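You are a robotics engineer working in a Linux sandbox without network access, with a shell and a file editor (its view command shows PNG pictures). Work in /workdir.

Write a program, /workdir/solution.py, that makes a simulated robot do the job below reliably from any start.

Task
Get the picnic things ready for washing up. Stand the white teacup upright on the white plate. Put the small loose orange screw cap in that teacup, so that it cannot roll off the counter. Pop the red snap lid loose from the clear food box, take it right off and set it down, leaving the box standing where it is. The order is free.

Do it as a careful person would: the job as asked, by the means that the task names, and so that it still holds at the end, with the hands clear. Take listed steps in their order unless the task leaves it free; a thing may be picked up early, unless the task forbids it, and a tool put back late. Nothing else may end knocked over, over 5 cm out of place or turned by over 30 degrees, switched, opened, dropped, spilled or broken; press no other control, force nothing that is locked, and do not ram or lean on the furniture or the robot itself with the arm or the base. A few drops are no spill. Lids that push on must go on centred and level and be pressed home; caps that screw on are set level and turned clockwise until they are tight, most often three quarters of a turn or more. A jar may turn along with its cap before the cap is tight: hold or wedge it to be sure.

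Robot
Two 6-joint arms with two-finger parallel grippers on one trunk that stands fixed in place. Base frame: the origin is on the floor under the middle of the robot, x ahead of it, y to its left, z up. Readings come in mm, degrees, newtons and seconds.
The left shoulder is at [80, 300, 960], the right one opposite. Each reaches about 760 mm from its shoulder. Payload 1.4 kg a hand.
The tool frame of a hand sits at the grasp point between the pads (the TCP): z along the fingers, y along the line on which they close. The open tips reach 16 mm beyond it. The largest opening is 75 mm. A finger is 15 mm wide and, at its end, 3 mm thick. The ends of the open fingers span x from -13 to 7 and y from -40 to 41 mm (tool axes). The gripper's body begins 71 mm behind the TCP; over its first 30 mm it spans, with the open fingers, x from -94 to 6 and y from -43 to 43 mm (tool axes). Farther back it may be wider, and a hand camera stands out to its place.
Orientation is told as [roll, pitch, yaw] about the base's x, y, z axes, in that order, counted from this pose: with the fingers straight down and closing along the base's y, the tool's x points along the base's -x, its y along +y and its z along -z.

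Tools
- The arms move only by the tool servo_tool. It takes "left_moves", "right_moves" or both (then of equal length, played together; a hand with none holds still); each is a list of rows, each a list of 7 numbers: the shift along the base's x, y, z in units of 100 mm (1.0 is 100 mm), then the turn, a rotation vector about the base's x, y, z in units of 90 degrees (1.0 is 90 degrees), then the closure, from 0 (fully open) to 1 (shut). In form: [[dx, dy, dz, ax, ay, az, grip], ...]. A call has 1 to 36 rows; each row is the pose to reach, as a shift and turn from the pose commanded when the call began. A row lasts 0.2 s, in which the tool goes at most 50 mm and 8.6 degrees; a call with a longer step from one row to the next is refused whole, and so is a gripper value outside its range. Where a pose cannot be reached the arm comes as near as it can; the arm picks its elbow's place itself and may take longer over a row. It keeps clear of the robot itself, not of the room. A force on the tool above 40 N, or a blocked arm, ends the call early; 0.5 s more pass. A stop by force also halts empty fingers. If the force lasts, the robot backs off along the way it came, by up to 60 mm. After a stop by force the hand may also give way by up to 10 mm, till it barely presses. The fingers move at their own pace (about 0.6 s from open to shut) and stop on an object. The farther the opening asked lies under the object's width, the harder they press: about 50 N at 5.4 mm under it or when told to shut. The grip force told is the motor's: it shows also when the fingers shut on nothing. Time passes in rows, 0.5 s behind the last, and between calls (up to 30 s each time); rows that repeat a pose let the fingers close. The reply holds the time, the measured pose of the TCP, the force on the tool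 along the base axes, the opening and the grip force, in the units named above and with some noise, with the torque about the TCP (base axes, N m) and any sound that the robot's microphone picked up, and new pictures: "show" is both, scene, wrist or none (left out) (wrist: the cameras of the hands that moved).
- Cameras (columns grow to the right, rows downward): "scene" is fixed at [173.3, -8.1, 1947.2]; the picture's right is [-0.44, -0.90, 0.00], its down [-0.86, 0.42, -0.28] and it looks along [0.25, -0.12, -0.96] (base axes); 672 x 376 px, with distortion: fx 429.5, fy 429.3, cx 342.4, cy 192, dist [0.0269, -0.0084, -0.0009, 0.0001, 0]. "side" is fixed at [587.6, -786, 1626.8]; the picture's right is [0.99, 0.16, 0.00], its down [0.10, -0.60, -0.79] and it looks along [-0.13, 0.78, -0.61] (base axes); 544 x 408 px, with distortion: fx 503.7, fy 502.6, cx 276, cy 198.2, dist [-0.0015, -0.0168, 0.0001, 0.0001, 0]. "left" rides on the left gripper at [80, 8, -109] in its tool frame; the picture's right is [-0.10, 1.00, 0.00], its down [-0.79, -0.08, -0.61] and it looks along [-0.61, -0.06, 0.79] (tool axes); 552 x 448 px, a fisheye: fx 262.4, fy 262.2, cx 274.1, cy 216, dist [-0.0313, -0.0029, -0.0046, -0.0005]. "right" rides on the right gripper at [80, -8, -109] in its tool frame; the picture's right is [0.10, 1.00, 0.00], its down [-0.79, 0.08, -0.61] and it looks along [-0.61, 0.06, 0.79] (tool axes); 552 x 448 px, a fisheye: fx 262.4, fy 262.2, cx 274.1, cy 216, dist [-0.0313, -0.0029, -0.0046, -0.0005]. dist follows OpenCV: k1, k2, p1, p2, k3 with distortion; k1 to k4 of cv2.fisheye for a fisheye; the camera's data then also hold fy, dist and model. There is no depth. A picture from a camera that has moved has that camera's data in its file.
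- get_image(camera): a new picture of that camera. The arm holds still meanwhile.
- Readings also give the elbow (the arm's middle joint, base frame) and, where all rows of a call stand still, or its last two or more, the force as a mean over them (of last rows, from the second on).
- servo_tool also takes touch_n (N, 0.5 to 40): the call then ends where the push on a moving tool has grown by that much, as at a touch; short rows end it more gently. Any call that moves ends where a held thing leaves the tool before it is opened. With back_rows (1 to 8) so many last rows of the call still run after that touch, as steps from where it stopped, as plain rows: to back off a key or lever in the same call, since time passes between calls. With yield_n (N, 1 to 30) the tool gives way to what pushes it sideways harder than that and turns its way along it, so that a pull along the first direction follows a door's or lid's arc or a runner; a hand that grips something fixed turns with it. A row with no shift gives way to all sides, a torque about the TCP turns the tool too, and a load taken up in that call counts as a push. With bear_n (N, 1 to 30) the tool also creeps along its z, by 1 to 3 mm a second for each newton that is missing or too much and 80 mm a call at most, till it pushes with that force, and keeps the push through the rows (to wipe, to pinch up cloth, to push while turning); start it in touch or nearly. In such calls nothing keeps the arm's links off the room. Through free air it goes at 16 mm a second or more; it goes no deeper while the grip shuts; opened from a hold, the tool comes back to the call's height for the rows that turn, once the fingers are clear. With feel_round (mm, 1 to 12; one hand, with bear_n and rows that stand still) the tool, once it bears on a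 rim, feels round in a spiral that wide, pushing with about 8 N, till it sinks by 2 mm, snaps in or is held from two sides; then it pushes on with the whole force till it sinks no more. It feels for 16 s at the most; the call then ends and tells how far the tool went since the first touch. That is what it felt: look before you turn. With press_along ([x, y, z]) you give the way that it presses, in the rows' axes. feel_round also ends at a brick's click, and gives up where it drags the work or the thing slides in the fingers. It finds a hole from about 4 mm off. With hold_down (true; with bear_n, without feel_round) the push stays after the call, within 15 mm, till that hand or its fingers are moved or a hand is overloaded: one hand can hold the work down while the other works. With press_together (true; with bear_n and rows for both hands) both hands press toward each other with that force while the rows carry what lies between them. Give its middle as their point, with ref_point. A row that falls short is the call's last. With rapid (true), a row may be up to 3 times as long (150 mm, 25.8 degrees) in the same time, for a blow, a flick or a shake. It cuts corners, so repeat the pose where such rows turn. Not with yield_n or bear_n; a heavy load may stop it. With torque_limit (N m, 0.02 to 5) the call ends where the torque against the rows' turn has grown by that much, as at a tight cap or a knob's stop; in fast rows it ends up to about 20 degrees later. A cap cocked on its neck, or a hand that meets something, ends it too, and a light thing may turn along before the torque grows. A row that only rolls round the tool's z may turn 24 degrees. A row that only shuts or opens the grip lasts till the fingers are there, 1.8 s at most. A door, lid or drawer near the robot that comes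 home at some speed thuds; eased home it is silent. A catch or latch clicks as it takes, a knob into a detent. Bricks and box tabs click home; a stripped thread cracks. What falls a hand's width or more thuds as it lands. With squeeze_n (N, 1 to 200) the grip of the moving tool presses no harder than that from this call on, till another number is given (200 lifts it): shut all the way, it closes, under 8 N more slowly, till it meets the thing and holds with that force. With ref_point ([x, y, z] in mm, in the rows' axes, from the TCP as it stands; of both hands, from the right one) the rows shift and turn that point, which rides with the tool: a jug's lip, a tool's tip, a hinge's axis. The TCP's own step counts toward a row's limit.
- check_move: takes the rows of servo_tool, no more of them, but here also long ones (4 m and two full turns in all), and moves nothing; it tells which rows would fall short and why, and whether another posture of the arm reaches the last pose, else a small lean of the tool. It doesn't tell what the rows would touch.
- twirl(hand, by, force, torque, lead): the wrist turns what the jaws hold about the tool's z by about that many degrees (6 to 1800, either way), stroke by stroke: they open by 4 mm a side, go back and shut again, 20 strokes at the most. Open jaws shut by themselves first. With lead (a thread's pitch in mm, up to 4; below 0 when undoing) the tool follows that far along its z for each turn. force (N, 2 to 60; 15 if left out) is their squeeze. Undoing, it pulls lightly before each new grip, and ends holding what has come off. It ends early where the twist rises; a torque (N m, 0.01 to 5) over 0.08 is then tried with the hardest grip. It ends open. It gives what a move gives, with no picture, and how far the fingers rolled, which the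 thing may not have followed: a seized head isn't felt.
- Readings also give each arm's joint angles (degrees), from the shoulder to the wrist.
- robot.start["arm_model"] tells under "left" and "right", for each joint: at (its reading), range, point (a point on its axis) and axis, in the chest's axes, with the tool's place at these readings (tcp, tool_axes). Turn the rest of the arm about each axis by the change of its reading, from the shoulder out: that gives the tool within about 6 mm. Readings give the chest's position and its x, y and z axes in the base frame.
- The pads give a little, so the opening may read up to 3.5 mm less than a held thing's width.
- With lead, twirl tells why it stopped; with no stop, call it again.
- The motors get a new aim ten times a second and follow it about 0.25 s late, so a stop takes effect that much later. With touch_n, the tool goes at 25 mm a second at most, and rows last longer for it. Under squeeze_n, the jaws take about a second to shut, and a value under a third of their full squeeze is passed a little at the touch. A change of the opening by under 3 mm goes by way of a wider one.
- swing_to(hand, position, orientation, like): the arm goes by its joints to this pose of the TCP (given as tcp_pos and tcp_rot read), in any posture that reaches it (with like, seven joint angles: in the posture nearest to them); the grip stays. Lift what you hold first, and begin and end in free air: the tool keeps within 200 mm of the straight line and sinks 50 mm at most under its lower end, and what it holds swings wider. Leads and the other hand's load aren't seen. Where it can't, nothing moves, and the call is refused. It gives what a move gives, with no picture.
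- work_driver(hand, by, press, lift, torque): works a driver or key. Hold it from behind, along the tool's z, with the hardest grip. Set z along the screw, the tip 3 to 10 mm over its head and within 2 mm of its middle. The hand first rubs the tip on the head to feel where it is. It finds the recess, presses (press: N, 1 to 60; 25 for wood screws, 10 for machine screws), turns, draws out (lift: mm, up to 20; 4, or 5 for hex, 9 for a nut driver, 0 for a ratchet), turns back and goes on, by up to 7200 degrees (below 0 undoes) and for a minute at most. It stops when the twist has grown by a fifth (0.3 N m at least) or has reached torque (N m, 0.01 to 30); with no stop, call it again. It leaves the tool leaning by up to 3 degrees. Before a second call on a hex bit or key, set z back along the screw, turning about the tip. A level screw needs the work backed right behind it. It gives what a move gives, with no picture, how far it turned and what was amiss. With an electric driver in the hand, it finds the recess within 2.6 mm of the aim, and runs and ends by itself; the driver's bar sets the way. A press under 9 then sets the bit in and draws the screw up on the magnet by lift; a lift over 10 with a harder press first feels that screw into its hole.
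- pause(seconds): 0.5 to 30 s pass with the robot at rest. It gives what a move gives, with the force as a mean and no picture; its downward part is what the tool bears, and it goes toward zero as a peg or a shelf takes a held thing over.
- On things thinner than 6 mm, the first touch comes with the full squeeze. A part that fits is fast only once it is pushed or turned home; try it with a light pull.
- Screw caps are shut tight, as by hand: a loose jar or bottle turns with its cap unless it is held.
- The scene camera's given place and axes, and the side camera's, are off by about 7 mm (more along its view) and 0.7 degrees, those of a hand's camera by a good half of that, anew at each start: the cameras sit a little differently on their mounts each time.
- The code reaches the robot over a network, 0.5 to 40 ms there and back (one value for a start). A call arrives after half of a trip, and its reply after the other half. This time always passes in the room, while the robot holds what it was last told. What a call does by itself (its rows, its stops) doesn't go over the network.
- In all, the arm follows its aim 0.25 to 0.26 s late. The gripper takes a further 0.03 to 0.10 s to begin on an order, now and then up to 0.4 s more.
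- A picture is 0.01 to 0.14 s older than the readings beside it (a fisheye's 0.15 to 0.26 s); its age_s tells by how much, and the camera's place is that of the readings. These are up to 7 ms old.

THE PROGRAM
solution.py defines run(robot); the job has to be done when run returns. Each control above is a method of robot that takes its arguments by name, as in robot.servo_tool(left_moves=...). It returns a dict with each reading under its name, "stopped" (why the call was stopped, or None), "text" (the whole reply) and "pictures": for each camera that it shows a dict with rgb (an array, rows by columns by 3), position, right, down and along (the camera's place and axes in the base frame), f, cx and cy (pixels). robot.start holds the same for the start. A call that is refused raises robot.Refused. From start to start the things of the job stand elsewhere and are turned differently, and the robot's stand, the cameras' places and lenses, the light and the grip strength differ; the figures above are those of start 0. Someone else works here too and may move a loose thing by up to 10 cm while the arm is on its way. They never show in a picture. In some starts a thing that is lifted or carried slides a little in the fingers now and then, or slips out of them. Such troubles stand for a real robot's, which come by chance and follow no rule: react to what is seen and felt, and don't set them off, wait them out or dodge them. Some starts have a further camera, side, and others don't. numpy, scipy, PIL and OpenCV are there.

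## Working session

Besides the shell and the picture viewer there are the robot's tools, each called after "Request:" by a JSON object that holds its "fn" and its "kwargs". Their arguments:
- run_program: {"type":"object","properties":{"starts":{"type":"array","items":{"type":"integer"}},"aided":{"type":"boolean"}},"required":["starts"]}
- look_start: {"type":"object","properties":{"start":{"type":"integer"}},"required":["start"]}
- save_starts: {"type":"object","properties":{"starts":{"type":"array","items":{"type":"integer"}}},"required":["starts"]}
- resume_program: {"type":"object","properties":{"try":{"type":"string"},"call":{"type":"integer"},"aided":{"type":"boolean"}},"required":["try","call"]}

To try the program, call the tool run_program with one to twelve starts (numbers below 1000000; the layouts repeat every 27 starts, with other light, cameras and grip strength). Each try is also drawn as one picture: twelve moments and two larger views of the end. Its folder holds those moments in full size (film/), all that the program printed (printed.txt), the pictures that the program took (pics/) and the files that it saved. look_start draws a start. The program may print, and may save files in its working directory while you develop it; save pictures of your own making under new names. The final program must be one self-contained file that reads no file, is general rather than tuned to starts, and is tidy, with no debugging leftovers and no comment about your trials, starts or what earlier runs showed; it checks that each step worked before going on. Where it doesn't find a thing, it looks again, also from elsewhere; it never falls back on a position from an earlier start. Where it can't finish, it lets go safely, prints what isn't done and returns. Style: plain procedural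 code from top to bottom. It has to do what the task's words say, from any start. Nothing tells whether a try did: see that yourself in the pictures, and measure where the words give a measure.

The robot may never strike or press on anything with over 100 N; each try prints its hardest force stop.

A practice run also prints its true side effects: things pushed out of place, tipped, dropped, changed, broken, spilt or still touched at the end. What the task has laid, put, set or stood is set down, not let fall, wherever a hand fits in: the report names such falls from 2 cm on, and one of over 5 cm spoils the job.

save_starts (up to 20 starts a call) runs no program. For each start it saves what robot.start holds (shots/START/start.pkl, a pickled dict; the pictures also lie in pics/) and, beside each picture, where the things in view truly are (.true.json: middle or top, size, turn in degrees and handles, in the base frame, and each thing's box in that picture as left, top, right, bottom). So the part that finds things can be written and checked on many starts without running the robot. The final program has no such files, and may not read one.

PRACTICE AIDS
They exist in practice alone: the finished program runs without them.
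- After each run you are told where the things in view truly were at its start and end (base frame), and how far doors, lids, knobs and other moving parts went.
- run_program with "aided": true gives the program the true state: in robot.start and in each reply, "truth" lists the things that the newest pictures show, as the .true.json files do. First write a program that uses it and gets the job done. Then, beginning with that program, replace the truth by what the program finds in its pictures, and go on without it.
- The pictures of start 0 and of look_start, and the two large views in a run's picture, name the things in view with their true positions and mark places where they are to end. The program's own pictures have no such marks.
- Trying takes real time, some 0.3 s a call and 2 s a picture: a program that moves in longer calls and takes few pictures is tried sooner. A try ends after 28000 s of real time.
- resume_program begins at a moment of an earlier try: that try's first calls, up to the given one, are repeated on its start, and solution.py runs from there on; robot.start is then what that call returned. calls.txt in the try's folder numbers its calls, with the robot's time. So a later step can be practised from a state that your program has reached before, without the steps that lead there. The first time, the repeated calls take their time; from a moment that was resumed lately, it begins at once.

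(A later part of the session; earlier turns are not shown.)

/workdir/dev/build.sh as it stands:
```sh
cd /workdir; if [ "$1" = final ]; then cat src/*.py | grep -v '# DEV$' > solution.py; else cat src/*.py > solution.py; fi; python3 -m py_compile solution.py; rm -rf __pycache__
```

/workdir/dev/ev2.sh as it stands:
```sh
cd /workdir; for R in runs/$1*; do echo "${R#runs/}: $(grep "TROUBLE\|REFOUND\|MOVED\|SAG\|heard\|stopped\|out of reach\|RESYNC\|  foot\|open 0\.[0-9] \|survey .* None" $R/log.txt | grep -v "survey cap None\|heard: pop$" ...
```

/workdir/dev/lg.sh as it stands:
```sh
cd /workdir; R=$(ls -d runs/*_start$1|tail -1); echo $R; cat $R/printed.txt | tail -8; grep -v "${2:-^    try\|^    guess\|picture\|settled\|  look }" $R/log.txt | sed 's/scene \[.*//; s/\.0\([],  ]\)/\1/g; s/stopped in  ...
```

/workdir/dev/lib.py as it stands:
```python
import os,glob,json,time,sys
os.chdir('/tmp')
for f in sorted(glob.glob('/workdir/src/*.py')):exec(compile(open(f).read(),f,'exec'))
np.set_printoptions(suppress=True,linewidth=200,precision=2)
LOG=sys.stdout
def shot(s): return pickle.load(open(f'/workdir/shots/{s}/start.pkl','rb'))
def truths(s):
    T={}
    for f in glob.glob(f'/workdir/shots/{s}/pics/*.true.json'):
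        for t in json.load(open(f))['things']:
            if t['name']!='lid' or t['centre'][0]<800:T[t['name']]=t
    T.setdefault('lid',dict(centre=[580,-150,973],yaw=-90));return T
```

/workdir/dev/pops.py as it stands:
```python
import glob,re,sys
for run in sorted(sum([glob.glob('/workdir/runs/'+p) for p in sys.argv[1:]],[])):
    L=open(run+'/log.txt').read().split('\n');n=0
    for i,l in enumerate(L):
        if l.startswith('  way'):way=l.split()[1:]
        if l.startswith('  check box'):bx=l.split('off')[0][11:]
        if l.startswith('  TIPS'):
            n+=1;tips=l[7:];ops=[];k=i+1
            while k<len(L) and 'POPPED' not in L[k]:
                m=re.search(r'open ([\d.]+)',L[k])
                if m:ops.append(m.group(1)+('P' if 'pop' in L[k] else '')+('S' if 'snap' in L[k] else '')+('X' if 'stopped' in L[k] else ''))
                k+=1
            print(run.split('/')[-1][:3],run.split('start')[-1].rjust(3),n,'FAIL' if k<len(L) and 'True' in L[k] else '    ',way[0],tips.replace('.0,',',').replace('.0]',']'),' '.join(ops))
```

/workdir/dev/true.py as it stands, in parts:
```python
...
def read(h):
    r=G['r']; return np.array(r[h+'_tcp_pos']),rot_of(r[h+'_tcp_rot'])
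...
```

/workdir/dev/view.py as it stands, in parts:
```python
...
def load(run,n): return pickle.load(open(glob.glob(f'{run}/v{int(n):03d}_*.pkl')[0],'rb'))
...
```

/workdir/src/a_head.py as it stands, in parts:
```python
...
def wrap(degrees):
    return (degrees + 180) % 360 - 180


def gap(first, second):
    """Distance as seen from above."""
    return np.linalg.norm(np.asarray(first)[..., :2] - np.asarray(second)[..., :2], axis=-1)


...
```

```bash
cd /workdir && sh dev/build.sh && cat dev/x6.py 2>/dev/null | head -40; ls dev; for r in runs/051_*; do echo "== $r"; sort $r/printed.txt | uniq -c | cut -c1-110; grep "TRUE survey" $r/log.txt | sed 's/\.0//g' | uniq | cut -c14-230; done
```

```text
_send = send
DROPS = {"cap": 2, "cup": 1, "lid": 1}
def send(hand, aims, **options):
    rng = S.setdefault("rng", np.random.default_rng(int(abs(S["scene"]["position"][0]) * 10)))
    if hand in S["load"] and opening(hand) > 1.2 and len(aims) > 5 and gap(aims[0][0], aims[-1][0]) > 90 and DROPS[S["taken"][hand][0]]:
        DROPS[S["taken"][hand][0]] -= 1
        aims = aims[:20]
        k = int(len(aims) * rng.uniform(0.2, 0.55))
        place, rot = S["aim"][hand]
        wide = 1 - (opening(hand) + 10) / 75
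        rows = [[*((p - place) / 100), *(turn_between(rot, r) / 90), wide if i >= k else 1] for i, (p, r) in enumerate(aims[:k + 2])]
        note(S["robot"].servo_tool(**{hand + "_moves": np.array(rows).tolist()}))
        S["aim"][hand] = aims[k + 1]
        _send(hand, [aims[k + 1]] * 5)
        log("DROPPED", S["taken"][hand][0], true_pose(hand)[0], S["reply"].get("heard"))
        S["aim"][hand] = S["read"][hand]
        return False
    return _send(hand, aims, **options)
V.npy
a.png
base.py
build.sh
cam.py
cams.pkl
caps.pkl
e1.py
e10.py
e11.py
e12.py
e13.py
e14.py
e2.py
e3.py
e4.py
e5.py
e6.py
e7.py
e8.py
e9.py
ed.py
err.pkl
ev.sh
ev2.sh
fitlid.py
kin.py
lg.sh
lib.py
lidev.sh
m0.png
m1.png
m2.png
mk.sh
pops.py
poses.pkl
reg.py
res.sh
sheet.py
show.sh
slides.py
src_bak1
src_bak2
src_bak3
src_bak4
src_bak5
summ.py
t1.py
t10.py
t11.py
t12.py
t13.py
t14.py
t15.py
t16.py
t17.py
t18.py
t19.py
t2.py
t20.py
t21.py
t22.py
t23.py
t24.py
t25.py
t26.py
t27.py
t28.py
t29.py
t3.py
t4.py
t5.py
t6.py
t7.py
t8.py
t9.py
t_lid.py
true.py
v3.py
view.py
x1.py
x2.py
x3.py
x4.py
x5.py
x6.py
xb.sh
xt.sh
== runs/051_start55
      1 Not done: the cap is not in the teacup.
      1 Not done: the teacup does not stand on the plate.
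      3 Trouble: no room to grip the cap.
      1 Trouble: the cap does not stay put.
      4 Trouble: the cup is no longer where it was.
      2 Trouble: the left arm was stopped: out of reach.
      1 Trouble: the right arm was stopped: out of reach.
 cup [504.6, 270.4, 945] 148 0 plate [620, -10, 924] -90 0 cap [471, -185, 922] 104 0 box [580, -250, 944] -90 0 lid [580, -250, 973] -90 0
 cup [504.6, 270.4, 945] 148 0 plate [620, -10, 924] -90 0 cap [499, -157, 927] 128 90 box [580, -250, 944] -90 0 lid [580, -250, 973] -90 0
 cup [511.1, 198.6, 943] 114 58 plate [620, -10, 924] -90 0 cap [499, -157, 927] 128 90 box [580, -250, 944] -90 0 lid [580, -250, 973] -90 0
 cup [511.1, 198.6, 943] 114 58 plate [620, -10, 924] -90 0 cap [391, -20, 927] 128 90 box [584, -249, 944] -86 0 lid [449, -236, 922] -96 180
== runs/051_start56
      3 Trouble: the left arm was stopped: out of reach.
      1 Trouble: the right arm was stopped: out of reach.
 cup [496.1, 316.1, 945] 72 0 plate [620, 90, 924] -90 0 cap [479, -137, 922] 24 0 box [580, -150, 944] -90 0
 cup [496.1, 316.1, 945] 72 0 plate [620, 90, 924] -90 0 cap [511, -58, 922] 32 0 box [580, -150, 944] -90 0
 cup [496.1, 316.1, 945] 72 0 plate [620, 90, 924] -90 0 cap [598, 87, 928] 146 180 box [580, -150, 944] -90 0
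 cup [493.8, 315.9, 945] 75 0 plate [620, 90, 924] -90 0 cap [488, 316, 929] 173 180 box [580, -150, 944] -90 0
 cup [545.4, 250.4, 945] 58 0 plate [620, 90, 924] -90 0 cap [539, 250, 929] 157 180 box [580, -150, 944] -90 0
 cup [615.6, 89.9, 951] 24 0 plate [620, 90, 924] -90 0 cap [611, 91, 935] 121 180 box [580, -150, 944] -90 0
 cup [615.6, 89.9, 951] 24 0 plate [620, 90, 924] -90 0 cap [611, 91, 935] 121 180 box [583, -143, 944] -93 0
 cup [615.6, 89.9, 951] 24 0 plate [620, 90, 924] -90 0 cap [611, 91, 935] 121 180 box [583, -143, 944] -93 0 lid [453, -141, 927] -93 3
== runs/051_start57
      1 Not done: the lid is not off the box and set down.
      1 Not done: the teacup does not stand on the plate.
      4 Trouble: the cup was not found.
      3 Trouble: the left arm was stopped: out of reach.
      4 Trouble: the lid lies against the box.
      1 Trouble: the right arm was stopped: out of reach.
 cup [594.7, 275, 945] 9 0 plate [540, 109, 924] 91 0 cap [496, -64, 922] -62 0 box [580, -200, 944] -90 0 lid [580, -200, 973] -90 0
 cup [594.7, 275, 945] 9 0 plate [540, 109, 924] 91 0 cap [546, 54, 928] -32 0 box [580, -200, 944] -90 0 lid [580, -200, 973] -90 0
 cup [594.7, 275, 945] 9 0 plate [540, 109, 924] 91 0 cap [564, 111, 928] -14 0 box [580, -200, 944] -90 0 lid [580, -200, 973] -90 0
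 cup [594.7, 274.8, 945] 10 0 plate [540, 109, 924] 91 0 cap [603, 273, 929] 7 0 box [580, -200, 944] -90 0 lid [580, -200, 973] -90 0
 cup [560.2, 157.2, 949] -145 58 plate [540, 109, 924] 91 0 cap [547, 160, 938] -136 97 box [580, -200, 944] -90 0 lid [580, -200, 973] -90 0
 cup [560.2, 157.2, 949] -145 58 plate [540, 109, 924] 91 0 cap [547, 160, 938] -136 97 box [582, -196, 944] -90 0 lid [506, -201, 953] -87 43
== runs/051_start58
      1 Not done: the cap is not in the teacup.
      1 Not done: the lid is not off the box and set down.
      3 Trouble: the cap or the cup is out of reach.
      3 Trouble: the left arm was stopped: out of reach.
      4 Trouble: the lid lies against the box.
      1 Trouble: the right arm was stopped: out of reach.
 cup [531.9, 218.7, 945] -142 0 plate [558, 15, 924] -82 0 cap [464, -189, 922] 20 0 box [580, -250, 944] -90 0 lid [580, -250, 973] -90 0
 cup [531.9, 218.7, 945] -142 0 plate [558, 15, 924] -82 0 cap [521, -7, 928] 70 0 box [580, -250, 944] -90 0 lid [580, -250, 973] -90 0
 cup [531.9, 218.7, 945] -142 0 plate [558, 15, 924] -82 0 cap [530, 108, 942] 82 0 box [580, -250, 944] -90 0 lid [580, -250, 973] -90 0
 cup [540.4, 204.1, 945] -156 0 plate [558, 15, 924] -82 0 cap [530, 108, 942] 82 0 box [580, -250, 944] -90 0 lid [580, -250, 973] -90 0
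 cup [557.8, 16.2, 951] -150 0 plate [558, 15, 924] -82 0 cap [530, 108, 942] 82 0 box [580, -250, 944] -90 0 lid [580, -250, 973] -90 0
 cup [557.8, 16.2, 951] -150 0 plate [558, 15, 924] -82 0 cap [530, 108, 942] 82 0 box [585, -244, 944] -93 0 lid [503, -247, 952] -90 40
== runs/051_start61
      1 Not done: the lid is not off the box and set down.
      3 Trouble: the left arm was stopped: out of reach.
      4 Trouble: the lid lies against the box.
      1 Trouble: the right arm was stopped: out of reach.
 cup [517.8, 248.7, 945] 80 0 plate [497, 22, 924] 67 0 cap [458, -195, 922] -107 0 box [580, -250, 944] -90 0 lid [580, -250, 973] -90 0
 cup [517.8, 248.7, 945] 80 0 plate [497, 22, 924] 67 0 cap [524, -22, 928] -89 0 box [580, -250, 944] -90 0 lid [580, -250, 973] -90 0
 cup [517.8, 248.7, 945] 80 0 plate [497, 22, 924] 67 0 cap [525, -3, 928] -86 0 box [580, -250, 944] -90 0 lid [580, -250, 973] -90 0
 cup [517.8, 248.7, 945] 80 0 plate [497, 22, 924] 67 0 cap [510, 251, 929] -60 0 box [580, -250, 944] -90 0 lid [580, -250, 973] -90 0
 cup [516.6, 202.7, 945] 79 0 plate [497, 22, 924] 67 0 cap [512, 207, 929] -50 0 box [580, -250, 944] -90 0 lid [580, -250, 973] -90 0
 cup [492.4, 23.4, 951] 32 0 plate [497, 22, 924] 67 0 cap [492, 29, 935] -98 0 box [580, -250, 944] -90 0 lid [580, -250, 973] -90 0
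 cup [492.4, 23.4, 951] 32 0 plate [497, 22, 924] 67 0 cap [492, 29, 935] -98 0 box [580, -248, 944] -89 0 lid [560, -248, 978] -89 13
```

Request:
{"fn": "run_program", "kwargs": {"starts": [120,121,122,123,124,125,126,127,128,129,130,131], "aided": true}}

```text
start 120: the program ran to its end; ended at 152 s after 98 calls; force stops 0; side effects: none; picture: runs/054_start120/film.png
truly, at the start (base frame, mm): teacup middle [526.0, 207.0, 945.0], turned 51.0 degrees; side plate middle [614.0, -55.0, 924.0], turned -90.0 degrees; orange bottle cap middle [481.0, -97.0, 922.0], turned -9.0 degrees; food box middle [580.0, -250.0, 944.0], turned -90.0 degrees; blue snack bag middle [482.0, 606.0, 940.0], turned 166.0 degrees; lid middle [580.0, -250.0, 973.0], turned -90.0 degrees; towel drawer middle [629.0, 399.0, 783.0], slid to -0.0 (shut 0.0, open 450.0)
truly, at the end (base frame, mm): teacup middle [620.0, -58.0, 951.0], turned -2.0 degrees; side plate middle [614.0, -55.0, 924.0], turned -90.0 degrees; orange bottle cap middle [605.0, -54.0, 935.0], turned -41.0 degrees; food box middle [580.0, -249.0, 944.0], turned -90.0 degrees; blue snack bag middle [482.0, 606.0, 940.0], turned 166.0 degrees; lid middle [463.0, -230.0, 927.0], turned -90.0 degrees
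truly, parts that move: towel drawer slides from 0 (shut) to 450 (open) mm: -0 at the start, -0 to -0 on the way, -0 at the end; kettle switch turns from 0 (shut) to 14 (open) degrees: 0 at the start, 0 to 0 on the way, 0 at the end; kettle lid turns from 0 (shut) to 82 (open) degrees: -0 at the start, -0 to -0 on the way, -0 at the end; kitchen scale tare button slides from 0 (shut) to 2 (open) mm: -0 at the start, -0 to -0 on the way, -0 at the end; toaster cancel button slides from 0 (shut) to 2 (open) mm: -0 at the start, -0 to -0 on the way, -0 at the end

start 121: the program ran to its end; ended at 202 s after 130 calls; force stops 0; side effects: none; picture: runs/054_start121/film.png
truly, at the start (base frame, mm): teacup middle [511.0, 342.0, 945.0], turned 141.0 degrees; side plate middle [620.0, 90.0, 924.0], turned -90.0 degrees; orange bottle cap middle [447.0, -127.0, 922.0], turned -9.0 degrees; food box middle [580.0, -150.0, 944.0], turned -90.0 degrees; blue snack bag middle [482.0, 706.0, 940.0], turned 166.0 degrees
truly, at the end (base frame, mm): teacup middle [625.0, 95.0, 951.0], turned 63.0 degrees; side plate middle [620.0, 90.0, 924.0], turned -90.0 degrees; orange bottle cap middle [627.0, 85.0, 935.0], turned -34.0 degrees; food box middle [579.0, -146.0, 944.0], turned -90.0 degrees; blue snack bag middle [482.0, 706.0, 940.0], turned 166.0 degrees; lid middle [462.0, -147.0, 927.0], turned -88.0 degrees
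truly, parts that move: kettle switch turns from 0 (shut) to 14 (open) degrees: 0 at the start, 0 to 0 on the way, 0 at the end; kitchen scale tare button slides from 0 (shut) to 2 (open) mm: -0 at the start, -0 to -0 on the way, -0 at the end; kettle lid turns from 0 (shut) to 82 (open) degrees: -0 at the start, -0 to -0 on the way, -0 at the end; toaster browning dial turns from 0 (shut) to 250 (open) degrees: 100 at the start, 100 to 100 on the way, 100 at the end; toaster cancel button slides from 0 (shut) to 2 (open) mm: -0 at the start, -0 to -0 on the way, -0 at the end
Trouble: the cup has slid down in the fingers.
Trouble: the left arm was stopped: stopped in row 11 (left hand): the held thing left the tool; the commanded pose is now the measured one.

start 122: the program ran to its end; ended at 148 s after 99 calls; force stops 0; side effects: none; picture: runs/054_start122/film.png
truly, at the start (base frame, mm): teacup middle [524.0, 295.0, 945.0], turned -22.0 degrees; side plate middle [551.0, 77.0, 924.0], turned 91.0 degrees; orange bottle cap middle [466.0, -118.0, 922.0], turned 89.0 degrees; food box middle [580.0, -200.0, 944.0], turned -90.0 degrees; blue snack bag middle [482.0, 656.0, 940.0], turned 166.0 degrees; towel drawer middle [629.0, 449.0, 783.0], slid to -0.0 (shut 0.0, open 450.0); lid middle [580.0, -200.0, 973.0], turned -90.0 degrees
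truly, at the end (base frame, mm): teacup middle [551.0, 66.0, 951.0], turned -74.0 degrees; side plate middle [551.0, 77.0, 924.0], turned 91.0 degrees; orange bottle cap middle [546.0, 83.0, 935.0], turned 77.0 degrees; food box middle [581.0, -199.0, 944.0], turned -90.0 degrees; blue snack bag middle [482.0, 656.0, 940.0], turned 166.0 degrees; lid middle [462.0, -165.0, 927.0], turned -89.0 degrees
truly, parts that move: towel drawer slides from 0 (shut) to 450 (open) mm: -0 at the start, -0 to -0 on the way, -0 at the end; kettle switch turns from 0 (shut) to 14 (open) degrees: 0 at the start, 0 to 0 on the way, 0 at the end; kettle lid turns from 0 (shut) to 82 (open) degrees: -0 at the start, -0 to -0 on the way, -0 at the end; kitchen scale tare button slides from 0 (shut) to 2 (open) mm: -0 at the start, -0 to -0 on the way, -0 at the end; toaster cancel button slides from 0 (shut) to 2 (open) mm: -0 at the start, -0 to -0 on the way, -0 at the end; toaster browning dial turns from 0 (shut) to 250 (open) degrees: 100 at the start, 100 to 100 on the way, 100 at the end

start 123: the program ran to its end; ended at 143 s after 94 calls; force stops 0; side effects: none; picture: runs/054_start123/film.png
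truly, at the start (base frame, mm): teacup middle [483.0, 258.0, 945.0], turned -30.0 degrees; side plate middle [620.0, 40.0, 924.0], turned -90.0 degrees; orange bottle cap middle [481.0, 2.0, 922.0], turned 142.0 degrees; food box middle [580.0, -200.0, 944.0], turned -90.0 degrees; blue snack bag middle [482.0, 656.0, 940.0], turned 166.0 degrees; lid middle [580.0, -200.0, 973.0], turned -90.0 degrees; towel drawer middle [629.0, 449.0, 783.0], slid to -0.0 (shut 0.0, open 450.0)
truly, at the end (base frame, mm): teacup middle [627.0, 33.0, 951.0], turned -44.0 degrees; side plate middle [620.0, 40.0, 924.0], turned -90.0 degrees; orange bottle cap middle [628.0, 36.0, 940.0], turned 82.0 degrees; food box middle [581.0, -195.0, 944.0], turned -90.0 degrees; blue snack bag middle [482.0, 656.0, 940.0], turned 166.0 degrees; lid middle [467.0, -163.0, 927.0], turned -90.0 degrees
truly, parts that move: towel drawer slides from 0 (shut) to 450 (open) mm: -0 at the start, -0 to -0 on the way, -0 at the end; kettle switch turns from 0 (shut) to 14 (open) degrees: 0 at the start, 0 to 0 on the way, 0 at the end; kitchen scale tare button slides from 0 (shut) to 2 (open) mm: -0 at the start, -0 to -0 on the way, -0 at the end; kettle lid turns from 0 (shut) to 82 (open) degrees: -0 at the start, -0 to -0 on the way, -0 at the end; toaster cancel button slides from 0 (shut) to 2 (open) mm: -0 at the start, -0 to -0 on the way, -0 at the end; toaster browning dial turns from 0 (shut) to 250 (open) degrees: 100 at the start, 100 to 100 on the way, 100 at the end

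start 124: the program ran to its end; ended at 161 s after 107 calls; force stops 0; side effects: none; picture: runs/054_start124/film.png
truly, at the start (base frame, mm): teacup middle [464.0, 68.0, 945.0], turned -178.0 degrees; side plate middle [620.0, -110.0, 924.0], turned -90.0 degrees; orange bottle cap middle [467.0, -342.0, 922.0], turned 17.0 degrees; food box middle [580.0, -350.0, 944.0], turned -90.0 degrees; blue snack bag middle [482.0, 506.0, 940.0], turned 166.0 degrees; lid middle [580.0, -350.0, 973.0], turned -90.0 degrees; towel drawer middle [629.0, 299.0, 783.0], slid to -0.0 (shut 0.0, open 450.0)
truly, at the end (base frame, mm): teacup middle [617.0, -100.0, 951.0], turned 131.0 degrees; side plate middle [620.0, -110.0, 924.0], turned -90.0 degrees; orange bottle cap middle [634.0, -109.0, 935.0], turned 11.0 degrees; food box middle [582.0, -349.0, 944.0], turned -91.0 degrees; blue snack bag middle [482.0, 506.0, 940.0], turned 166.0 degrees; lid middle [465.0, -358.0, 927.0], turned -91.0 degrees
truly, parts that move: towel drawer slides from 0 (shut) to 450 (open) mm: -0 at the start, -0 to -0 on the way, -0 at the end; kitchen scale tare button slides from 0 (shut) to 2 (open) mm: -0 at the start, -0 to -0 on the way, -0 at the end; kettle switch turns from 0 (shut) to 14 (open) degrees: 0 at the start, 0 to 0 on the way, 0 at the end; kettle lid turns from 0 (shut) to 82 (open) degrees: -0 at the start, -0 to -0 on the way, -0 at the end; toaster browning dial turns from 0 (shut) to 250 (open) degrees: 100 at the start, 100 to 100 on the way, 100 at the end; toaster cancel button slides from 0 (shut) to 2 (open) mm: -0 at the start, -0 to -0 on the way, -0 at the end

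start 125: the program ran to its end; ended at 162 s after 109 calls; force stops 0; side effects: none; picture: runs/054_start125/film.png
truly, at the start (base frame, mm): teacup middle [490.0, 219.0, 945.0], turned 107.0 degrees; side plate middle [648.0, -44.0, 924.0], turned 84.0 degrees; orange bottle cap middle [496.0, -9.0, 922.0], turned 143.0 degrees; food box middle [580.0, -250.0, 944.0], turned -90.0 degrees; blue snack bag middle [482.0, 606.0, 940.0], turned 166.0 degrees; lid middle [580.0, -250.0, 973.0], turned -90.0 degrees; towel drawer middle [629.0, 399.0, 783.0], slid to -0.0 (shut 0.0, open 450.0)
truly, at the end (base frame, mm): teacup middle [644.0, -37.0, 951.0], turned 87.0 degrees; side plate middle [648.0, -44.0, 924.0], turned 84.0 degrees; orange bottle cap middle [637.0, -47.0, 935.0], turned 145.0 degrees; food box middle [579.0, -246.0, 944.0], turned -91.0 degrees; blue snack bag middle [482.0, 606.0, 940.0], turned 166.0 degrees; lid middle [460.0, -216.0, 927.0], turned -92.0 degrees
truly, parts that move: towel drawer slides from 0 (shut) to 450 (open) mm: -0 at the start, -0 to -0 on the way, -0 at the end; kettle switch turns from 0 (shut) to 14 (open) degrees: 0 at the start, 0 to 0 on the way, 0 at the end; kettle lid turns from 0 (shut) to 82 (open) degrees: -0 at the start, -0 to -0 on the way, -0 at the end; kitchen scale tare button slides from 0 (shut) to 2 (open) mm: -0 at the start, -0 to -0 on the way, -0 at the end; toaster browning dial turns from 0 (shut) to 250 (open) degrees: 100 at the start, 100 to 100 on the way, 100 at the end; toaster cancel button slides from 0 (shut) to 2 (open) mm: -0 at the start, -0 to -0 on the way, -0 at the end

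start 126: the program ran to its end; ended at 154 s after 100 calls; force stops 0; side effects: none; picture: runs/054_start126/film.png
truly, at the start (base frame, mm): teacup middle [598.0, 205.0, 945.0], turned -32.0 degrees; side plate middle [620.0, -10.0, 924.0], turned -90.0 degrees; orange bottle cap middle [453.0, -63.0, 922.0], turned 89.0 degrees; food box middle [580.0, -250.0, 944.0], turned -90.0 degrees; blue snack bag middle [482.0, 606.0, 940.0], turned 166.0 degrees; lid middle [580.0, -250.0, 973.0], turned -90.0 degrees; towel drawer middle [629.0, 399.0, 783.0], slid to -0.0 (shut 0.0, open 450.0)
truly, at the end (base frame, mm): teacup middle [619.0, -26.0, 951.0], turned -77.0 degrees; side plate middle [620.0, -10.0, 924.0], turned -90.0 degrees; orange bottle cap middle [618.0, -23.0, 935.0], turned 75.0 degrees; food box middle [581.0, -245.0, 944.0], turned -93.0 degrees; blue snack bag middle [482.0, 606.0, 940.0], turned 166.0 degrees; lid middle [467.0, -199.0, 927.0], turned -93.0 degrees
truly, parts that move: towel drawer slides from 0 (shut) to 450 (open) mm: -0 at the start, -0 to -0 on the way, -0 at the end; kettle switch turns from 0 (shut) to 14 (open) degrees: 0 at the start, 0 to 0 on the way, 0 at the end; kitchen scale tare button slides from 0 (shut) to 2 (open) mm: -0 at the start, -0 to -0 on the way, -0 at the end; kettle lid turns from 0 (shut) to 82 (open) degrees: -0 at the start, -0 to -0 on the way, -0 at the end; toaster browning dial turns from 0 (shut) to 250 (open) degrees: 100 at the start, 100 to 100 on the way, 100 at the end; toaster cancel button slides from 0 (shut) to 2 (open) mm: -0 at the start, -0 to -0 on the way, -0 at the end

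start 127: the program ran to its end; ended at 194 s after 130 calls; force stops 0; side effects: none; picture: runs/054_start127/film.png
truly, at the start (base frame, mm): teacup middle [528.0, 245.0, 945.0], turned -118.0 degrees; side plate middle [640.0, -56.0, 924.0], turned 180.0 degrees; orange bottle cap middle [454.0, -73.0, 922.0], turned 60.0 degrees; food box middle [580.0, -250.0, 944.0], turned -90.0 degrees; blue snack bag middle [482.0, 606.0, 940.0], turned 166.0 degrees; lid middle [580.0, -250.0, 973.0], turned -90.0 degrees; towel drawer middle [629.0, 399.0, 783.0], slid to -0.0 (shut 0.0, open 450.0)
truly, at the end (base frame, mm): teacup middle [621.0, -59.0, 951.0], turned -136.0 degrees; side plate middle [640.0, -56.0, 924.0], turned 180.0 degrees; orange bottle cap middle [626.0, -47.0, 935.0], turned 85.0 degrees; food box middle [583.0, -241.0, 944.0], turned -91.0 degrees; blue snack bag middle [482.0, 606.0, 940.0], turned 166.0 degrees; lid middle [462.0, -191.0, 927.0], turned -90.0 degrees
truly, parts that move: towel drawer slides from 0 (shut) to 450 (open) mm: -0 at the start, -0 to -0 on the way, -0 at the end; kettle switch turns from 0 (shut) to 14 (open) degrees: 0 at the start, 0 to 0 on the way, 0 at the end; kettle lid turns from 0 (shut) to 82 (open) degrees: -0 at the start, -0 to -0 on the way, -0 at the end; kitchen scale tare button slides from 0 (shut) to 2 (open) mm: -0 at the start, -0 to -0 on the way, -0 at the end; toaster cancel button slides from 0 (shut) to 2 (open) mm: -0 at the start, -0 to -0 on the way, -0 at the end; toaster browning dial turns from 0 (shut) to 250 (open) degrees: 100 at the start, 100 to 100 on the way, 100 at the end
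Trouble: the lid is still on fast.

start 128: the program ran to its end; ended at 151 s after 98 calls; force stops 0; side effects: none; picture: runs/054_start128/film.png
truly, at the start (base frame, mm): teacup middle [491.0, 318.0, 945.0], turned 85.0 degrees; side plate middle [620.0, 40.0, 924.0], turned -90.0 degrees; orange bottle cap middle [451.0, -77.0, 922.0], turned -147.0 degrees; food box middle [580.0, -200.0, 944.0], turned -90.0 degrees; blue snack bag middle [482.0, 656.0, 940.0], turned 166.0 degrees; lid middle [580.0, -200.0, 973.0], turned -90.0 degrees
truly, at the end (base frame, mm): teacup middle [633.0, 43.0, 951.0], turned 43.0 degrees; side plate middle [620.0, 39.0, 924.0], turned -90.0 degrees; orange bottle cap middle [616.0, 42.0, 940.0], turned 142.0 degrees; food box middle [579.0, -198.0, 944.0], turned -89.0 degrees; blue snack bag middle [482.0, 656.0, 940.0], turned 166.0 degrees; lid middle [464.0, -165.0, 927.0], turned -89.0 degrees
truly, parts that move: kettle switch turns from 0 (shut) to 14 (open) degrees: 0 at the start, 0 to 0 on the way, 0 at the end; kitchen scale tare button slides from 0 (shut) to 2 (open) mm: -0 at the start, -0 to -0 on the way, -0 at the end; kettle lid turns from 0 (shut) to 82 (open) degrees: -0 at the start, -0 to -0 on the way, -0 at the end; towel drawer slides from 0 (shut) to 450 (open) mm: -0 at the start, -0 to -0 on the way, -0 at the end; toaster browning dial turns from 0 (shut) to 250 (open) degrees: 100 at the start, 100 to 100 on the way, 100 at the end; toaster cancel button slides from 0 (shut) to 2 (open) mm: -0 at the start, -0 to -0 on the way, -0 at the end

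start 129: the program ran to its end; ended at 154 s after 99 calls; force stops 0; side effects: none; picture: runs/054_start129/film.png
truly, at the start (base frame, mm): teacup middle [554.0, 327.0, 945.0], turned -65.0 degrees; side plate middle [500.0, 103.0, 924.0], turned 25.0 degrees; orange bottle cap middle [450.0, -188.0, 922.0], turned -118.0 degrees; food box middle [580.0, -200.0, 944.0], turned -90.0 degrees; blue snack bag middle [482.0, 656.0, 940.0], turned 166.0 degrees; lid middle [580.0, -200.0, 973.0], turned -90.0 degrees; towel drawer middle [629.0, 449.0, 783.0], slid to -0.0 (shut 0.0, open 450.0)
truly, at the end (base frame, mm): teacup middle [493.0, 95.0, 951.0], turned -105.0 degrees; side plate middle [500.0, 103.0, 924.0], turned 25.0 degrees; orange bottle cap middle [496.0, 108.0, 935.0], turned -103.0 degrees; food box middle [580.0, -194.0, 944.0], turned -90.0 degrees; blue snack bag middle [482.0, 656.0, 940.0], turned 166.0 degrees; lid middle [464.0, -179.0, 927.0], turned -90.0 degrees
truly, parts that move: towel drawer slides from 0 (shut) to 450 (open) mm: -0 at the start, -0 to -0 on the way, -0 at the end; kettle switch turns from 0 (shut) to 14 (open) degrees: 0 at the start, 0 to 0 on the way, 0 at the end; kettle lid turns from 0 (shut) to 82 (open) degrees: -0 at the start, -0 to -0 on the way, -0 at the end; kitchen scale tare button slides from 0 (shut) to 2 (open) mm: -0 at the start, -0 to -0 on the way, -0 at the end; toaster browning dial turns from 0 (shut) to 250 (open) degrees: 100 at the start, 100 to 100 on the way, 100 at the end; toaster cancel button slides from 0 (shut) to 2 (open) mm: -0 at the start, -0 to -0 on the way, -0 at the end

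start 130: the program ran to its end; ended at 175 s after 114 calls; force stops 0; side effects: none; picture: runs/054_start130/film.png
truly, at the start (base frame, mm): teacup middle [579.0, 277.0, 945.0], turned -97.0 degrees; side plate middle [527.0, 58.0, 924.0], turned 164.0 degrees; orange bottle cap middle [573.0, -132.0, 922.0], turned -1.0 degrees; food box middle [580.0, -250.0, 944.0], turned -90.0 degrees; blue snack bag middle [482.0, 606.0, 940.0], turned 166.0 degrees; lid middle [580.0, -250.0, 973.0], turned -90.0 degrees; towel drawer middle [629.0, 399.0, 783.0], slid to -0.0 (shut 0.0, open 450.0)
truly, at the end (base frame, mm): teacup middle [515.0, 52.0, 951.0], turned -132.0 degrees; side plate middle [527.0, 58.0, 924.0], turned 164.0 degrees; orange bottle cap middle [528.0, 56.0, 935.0], turned 48.0 degrees; food box middle [579.0, -249.0, 944.0], turned -90.0 degrees; blue snack bag middle [482.0, 606.0, 940.0], turned 166.0 degrees; lid middle [466.0, -290.0, 927.0], turned -87.0 degrees
truly, parts that move: towel drawer slides from 0 (shut) to 450 (open) mm: -0 at the start, -0 to -0 on the way, -0 at the end; kettle switch turns from 0 (shut) to 14 (open) degrees: 0 at the start, 0 to 0 on the way, 0 at the end; kitchen scale tare button slides from 0 (shut) to 2 (open) mm: -0 at the start, -0 to -0 on the way, -0 at the end; kettle lid turns from 0 (shut) to 82 (open) degrees: -0 at the start, -0 to -0 on the way, -0 at the end; toaster cancel button slides from 0 (shut) to 2 (open) mm: -0 at the start, -0 to -0 on the way, -0 at the end; toaster browning dial turns from 0 (shut) to 250 (open) degrees: 100 at the start, 100 to 100 on the way, 100 at the end

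start 131: the program ran to its end; ended at 154 s after 101 calls; force stops 0; side effects: none; picture: runs/054_start131/film.png
truly, at the start (base frame, mm): teacup middle [593.0, 173.0, 945.0], turned -94.0 degrees; side plate middle [620.0, -10.0, 924.0], turned -90.0 degrees; orange bottle cap middle [467.0, -77.0, 922.0], turned 37.0 degrees; food box middle [580.0, -250.0, 944.0], turned -90.0 degrees; blue snack bag middle [482.0, 606.0, 940.0], turned 166.0 degrees; lid middle [580.0, -250.0, 973.0], turned -90.0 degrees; towel drawer middle [629.0, 399.0, 783.0], slid to -0.0 (shut 0.0, open 450.0)
truly, at the end (base frame, mm): teacup middle [623.0, -22.0, 951.0], turned -100.0 degrees; side plate middle [620.0, -10.0, 924.0], turned -90.0 degrees; orange bottle cap middle [631.0, -10.0, 935.0], turned 59.0 degrees; food box middle [582.0, -241.0, 944.0], turned -93.0 degrees; blue snack bag middle [482.0, 606.0, 940.0], turned 166.0 degrees; lid middle [468.0, -211.0, 927.0], turned -92.0 degrees
truly, parts that move: towel drawer slides from 0 (shut) to 450 (open) mm: -0 at the start, -0 to -0 on the way, -0 at the end; kettle switch turns from 0 (shut) to 14 (open) degrees: 0 at the start, 0 to 0 on the way, 0 at the end; kettle lid turns from 0 (shut) to 82 (open) degrees: -0 at the start, -0 to -0 on the way, -0 at the end; kitchen scale tare button slides from 0 (shut) to 2 (open) mm: -0 at the start, -0 to -0 on the way, -0 at the end; toaster browning dial turns from 0 (shut) to 250 (open) degrees: 100 at the start, 100 to 100 on the way, 100 at the end; toaster cancel button slides from 0 (shut) to 2 (open) mm: -0 at the start, -0 to -0 on the way, -0 at the end
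```

```bash
cd /workdir; sh dev/ev2.sh 054 | cut -c1-420; python3 dev/pops.py "053*" "054*" | cut -c1-150 | grep -B1 -A1 "FAIL"; sh dev/lg.sh 121 "^    try\|^    guess\|settled\|  look \|survey [pcb]\|picture\|found\|travel" 190 | sed 's/plate \[620, 90, 924\] -90 0//; s/box \[580, -150, 944\] -90 0//' | awk '/^CUP/{p=1} /POP/{p=0} p' | head -90
```

```text
054_start120: SAG 0.9 48;foot 4 -1;
054_start121: SAG -11.3 61;TROUBLE the cup has slid down in the fingers;SAG 1.2 54;SHUT;TROUBLE the left arm was stopped: stopped in row 11 (left hand): the held thing left the tool; the commanded pose is now;SAG 0.9 55;foot 5 -1;
054_start122: SAG 1.1 76;foot 6 -2;
054_start123: SAG -5.2 56;foot 5 -1;
054_start124: SAG 3.9 51;foot 5 0;r t 151.2 [400.6, -362.4, 959.4] open 25.7  right hand out of reach, approached as far as the arm can: row 1 (row 1: the;
054_start125: SAG 0.5 43;foot 4 -1;
054_start126: SAG 1.4 57;foot 5 -1;
054_start127: MOVED cup [533.2, 253.7] [539.8, 309.3];SAG 0 46;r t 109.1 [569.3, -309.3, 947.7] open 74.9  heard: snap;TROUBLE the lid is still on fast;foot 5 -1;
054_start128: SAG 0.5 57;foot 5 0;
054_start129: SAG 0.8 74;foot 6 -2;
054_start130: SAG 1.5 78;foot 6 -1;
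054_start131: SAG 0.8 52;foot 5 0;
CUP 48 left 3.7 44 -1
      l t 50.7 [536.6, 293.2, 1022.4] open 32.5 F [-0.9, 0.5, 0.7]  
  check cup [527.1, 330.8, 914, 140] off [-0, 0.4, 0, 0] share 92
  TRUE check cup [520.7, 334.1, 945] 141 0  cap [514, 335, 929] 50 0 
      l t 52.7 [534.9, 292.8, 998.6] open 32.5 F [1.6, 1, 2.6]  
  check cup [526.5, 332.2, 914, 140] off [-0.6, 1.4, 0, 0] share 87
  TRUE check cup [520.7, 334.1, 945] 141 0  cap [514, 335, 929] 50 0  lid [580, -150, 973] -90 0
      l t 55.2 [533.9, 291.9, 962.1] open 32.5 F [-0.1, 0.6, 1.5]  
      l t 57.3 [534, 292.3, 961.1] open 5.7 F [1.1, 0.4, 2]  
      l t 59.9 [529.2, 291.3, 992.1] open 3.5 F [-0.3, 0.5, -3.1]  
      l t 61 [532.1, 291.7, 999.4] open 3.5 F [-0.7, 0.6, -3.1]  
  SAG [11.6, -0, -11.3, 0, -0, -3.8] 61.7 [523.9, 329.5, 952]
  TRUE sag cup [529.9, 333.3, 967] 129 5  cap [531, 337, 952] 34 5  lid [580, -150, 973] -90 0
TROUBLE the cup has slid down in the fingers
      l t 64.5 [540.3, 292.1, 977.9] open 3.4 F [3.4, -0.2, 4]  
      l t 65.8 [540.1, 292.2, 975.7] open 23.2 F [2.3, -0.8, 1.8]  
      l t 68.5 [540.6, 292.3, 1046.2] open 23.2 F [-7.2, 0, -5.1]  
      l t 72.1 [255.9, 475.7, 1030.7] open 23.2 F [2.6, 1.5, 1.8]  
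  orange 623.2
STATE {'cap': True, 'cup': np.False_, 'lid': False}
CUP 48 left 3.8 44 -1
      l t 77 [561.4, 296.4, 1021.9] open 32.2 F [-2.3, 1.7, 0.4]  
  check cup [552.8, 332.9, 914, 128] off [-0.6, -0.3, 0, 0] share 99
  TRUE check cup [545.9, 335.3, 945] 129 0  cap [547, 340, 929] 34 0 
      l t 78.8 [560.4, 293.9, 996.2] open 32.2 F [0.3, 1, 0.6]  
  check cup [553.3, 333.6, 914, 128] off [0.5, 0.8, 0, 0] share 87
  TRUE check cup [545.9, 335.3, 945] 129 0  cap [547, 340, 929] 34 0  lid [580, -150, 973] -90 0
      l t 81.2 [561.4, 293.8, 961.9] open 32.2 F [0.6, 0, 2.3]  
      l t 83.4 [560.9, 293.5, 960.1] open 6.2 F [2, 1.6, 2]  
      l t 85.9 [557, 292.3, 991.3] open 6.2 F [-2.6, 1.1, -5]  
      l t 87 [559.7, 293.7, 999.6] open 6.2 F [2.1, 0.1, -2.6]  
  SAG [0, -2.8, 1.2, 0, 0.1, 0] 54.5 [551.1, 331.7, 952.3]
  TRUE sag cup [547.2, 331.8, 984] 125 1  cap [549, 335, 968] 30 1  lid [580, -150, 973] -90 0
      l t 90.1 [597, 130.9, 1010.7] open 0.3 F [3.8, -1.1, 1.2] stopped in row 11 (left hand): the held thing left the tool; the commanded pose is now the measured one
TROUBLE the left arm was stopped: stopped in row 11 (left hand): the held thing left the tool; the commanded pose is now the measured one
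      l t 91.4 [597.6, 131, 1010.7] open 19.8 F [3.9, -2.5, 2.1]  
      l t 96 [255.6, 477.6, 1033.3] open 19.8 F [2.3, 0.8, 1.6]  
      l t 96.7 [255.6, 477.6, 1033.2] open 19.8 F [3.5, 1.5, 1.9]  
  orange 501.8
STATE {'cap': True, 'cup': np.False_, 'lid': False}
CUP 48 left -6.7 44 -1
      l t 102.1 [587.2, 203.1, 1027] open 31.9 F [-2.2, 0.9, 0.2]  
  check cup [584.8, 240, 914, 104] off [-1.5, 1.7, 0, 0] share 81
  TRUE check cup [579.8, 241.8, 945] 103 0  cap [585, 249, 929] 8 0  lid [580, -150, 973] -90 0
      l t 104.4 [585.2, 201.3, 999.5] open 31.9 F [0.6, 0.6, 3.4]  
  check cup [583.7, 239.8, 914, 104] off [-1.1, -0.2, 0, 0] share 71
  TRUE check cup [579.8, 241.8, 945] 103 0  cap [585, 249, 929] 8 0  lid [580, -150, 973] -90 0
      l t 107.4 [582.8, 199.9, 961.8] open 31.9 F [-4, 2.3, 0.9]  
      l t 109.7 [583, 199.8, 961.3] open 5.7 F [1.4, -0.3, 2.1]  
      l t 112.5 [578.9, 200.8, 991.5] open 5.7 F [-6.3, 2.1, -3.4]  
      l t 113.8 [584.7, 198.1, 1006.4] open 5.7 F [-1.4, 1.6, -2.1]  
  SAG [-0, -0, 0.9, 0, -1.5, 0] 55.4 [584.9, 237.5, 957.9]
  TRUE sag cup [582.4, 238.7, 990] 101 2  cap [588, 245, 974] 5 2  lid [580, -150, 973] -90 0
      l t 116.9 [592.1, 57.8, 1002.8] open 5.7 F [-7.8, 4.5, -4.5]  
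  check plate [625.2, 85.2, 914, 0] off [0, -2, 0, 0] share 67
  TRUE check cup [613.3, 86.9, 986] 63 2  cap [622, 89, 970] -33 2  lid [580, -150, 973] -90 0
      l t 120 [595.9, 56.2, 967.4] open 5.7 F [6.7, -3.9, 0.8]  
  TRUE down cup [618.3, 83.9, 953] 63 3  cap [627, 85, 937] -34 3  lid [580, -150, 973] -90 0
      l t 121.6 [596.2, 54.2, 968.2] open 31.6 F [3.4, -2.1, -0.1]  
      l t 123.8 [594, 56.7, 1025.1] open 31.6 F [-12.7, 3.8, -5.4]  
  TRUE set cup [619.3, 83.9, 951] 63 0  cap [627, 85, 935] -34 0  lid [580, -150, 973] -90 0
      l t 128.7 [283.1, 474.9, 1052] open 31.6 F [4.2, 3.6, 2.3]  
      l t 130.4 [255.1, 478.2, 1030.5] open 31.6 F [-0.5, -0.5, 0.6]  
  cup on plate 13.867333 [-2, -6, 9]
  orange 495.0
STATE {'cap': True, 'cup': np.True_, 'lid': False}
  way 22.5 4.8
      r t 135.9 [545.1, -273.8, 1006.1] open 74.7 F [-3.8, -0.4, 0.3]  
  riding [582.2, -151.9, 965, 89.9, 0, 0]
  check box [582.2, -151.9, 914, 89.9] off [-4, 1.7, 0, 3.2] share 82
  TRUE check  lid [580, -150, 973] -90 0
  way 22.5 8.9
```

```bash
cd /workdir && cat > dev/moves.py <<'E'
exec(open('/workdir/dev/view.py').read().split("if __name__")[0])
N={'teacup':'cup','orange bottle cap':'cap','side plate':'plate','food box':'box'}
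seen=set()
for run in sorted(glob.glob('/workdir/runs/0*')):
    s=run.split('start')[-1]
    if run.split('/')[-1][:3]=='051' or int(run.split('/')[-1][:3])<30:continue
    last={};held=set()
    for f in sorted(glob.glob(run+'/v*.pkl')):
        d=pickle.load(open(f,'rb'))
        for h,L in d.get('load',{}).items(): held.add('cap' if len(L)==24 else 'cup' if len(L)==72 else 'lid')
        for t in d.get('truth') or []:
            k=N.get(t['name'])
            if not k: continue
            c=np.array(t['centre'])
            if k in last and k not in held and gap(c,last[k][0])>22 and (s,k) not in seen:
                seen.add((s,k));print(run.split('/')[-1],f.split('/v')[-1][:3],k,last[k][0][:2],'->',c[:2],round(gap(c,last[k][0])),'turn',round(wrap(t['yaw']-last[k][1])))
            last[k]=c,t['yaw']
E
python3 dev/moves.py
```

```text
036_start16 002 cap [ 467. -342.] -> [ 482. -263.] 80 turn -7
036_start16 011 cup [466.  66.] -> [ 605. -102.] 218 turn -37
036_start2 010 cup [499. 326.] -> [623.  97.] 260 turn -45
036_start5 012 cup [578. 220.] -> [ 641. -100.] 326 turn -1
036_start6 013 cup [475. 151.] -> [629. -88.] 284 turn -33
046_start13 010 cup [510. 341.] -> [609. 104.] 257 turn -51
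046_start22 005 plate [527.  58.] -> [442. 112.] 101 turn 0
046_start22 013 cup [579. 277.] -> [430. 109.] 225 turn -43
046_start25 013 cup [505. 270.] -> [513.  14.] 256 turn -46
046_start25 022 box [ 580. -243.] -> [ 606. -242.] 26 turn 8
046_start9 017 cup [517. 234.] -> [621.  -2.] 258 turn -29
049_start35 003 cap [455. -73.] -> [ 422. -154.] 87 turn 0
049_start35 013 cup [558. 203.] -> [637. -34.] 250 turn 7
049_start35 013 plate [640. -42.] -> [ 647. -141.] 99 turn -7
049_start35 013 box [ 580. -250.] -> [ 566. -282.] 35 turn 11
049_start37 013 cup [535. 225.] -> [626. -12.] 254 turn -38
049_start38 002 cup [561. 267.] -> [630. 291.] 73 turn 0
049_start41 010 cup [524. 295.] -> [547.  68.] 228 turn -46
049_start42 012 cup [482. 258.] -> [624.  40.] 260 turn -2
049_start44 010 cup [489. 219.] -> [643. -30.] 293 turn -18
049_start45 010 cup [596. 204.] -> [616. -20.] 225 turn -45
049_start46 003 cap [454. -73.] -> [ 486. -121.] 58 turn 2
049_start46 012 cup [528. 245.] -> [625. -56.] 316 turn -5
050_start54 002 cup [444. 112.] -> [516. 148.] 80 turn 1
052_start106 004 cap [ 504. -176.] -> [ 576. -130.] 85 turn -9
052_start84 002 cup [607. 277.] -> [541. 300.] 70 turn -1
054_start127 002 cup [528. 245.] -> [533. 298.] 53 turn 1
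```

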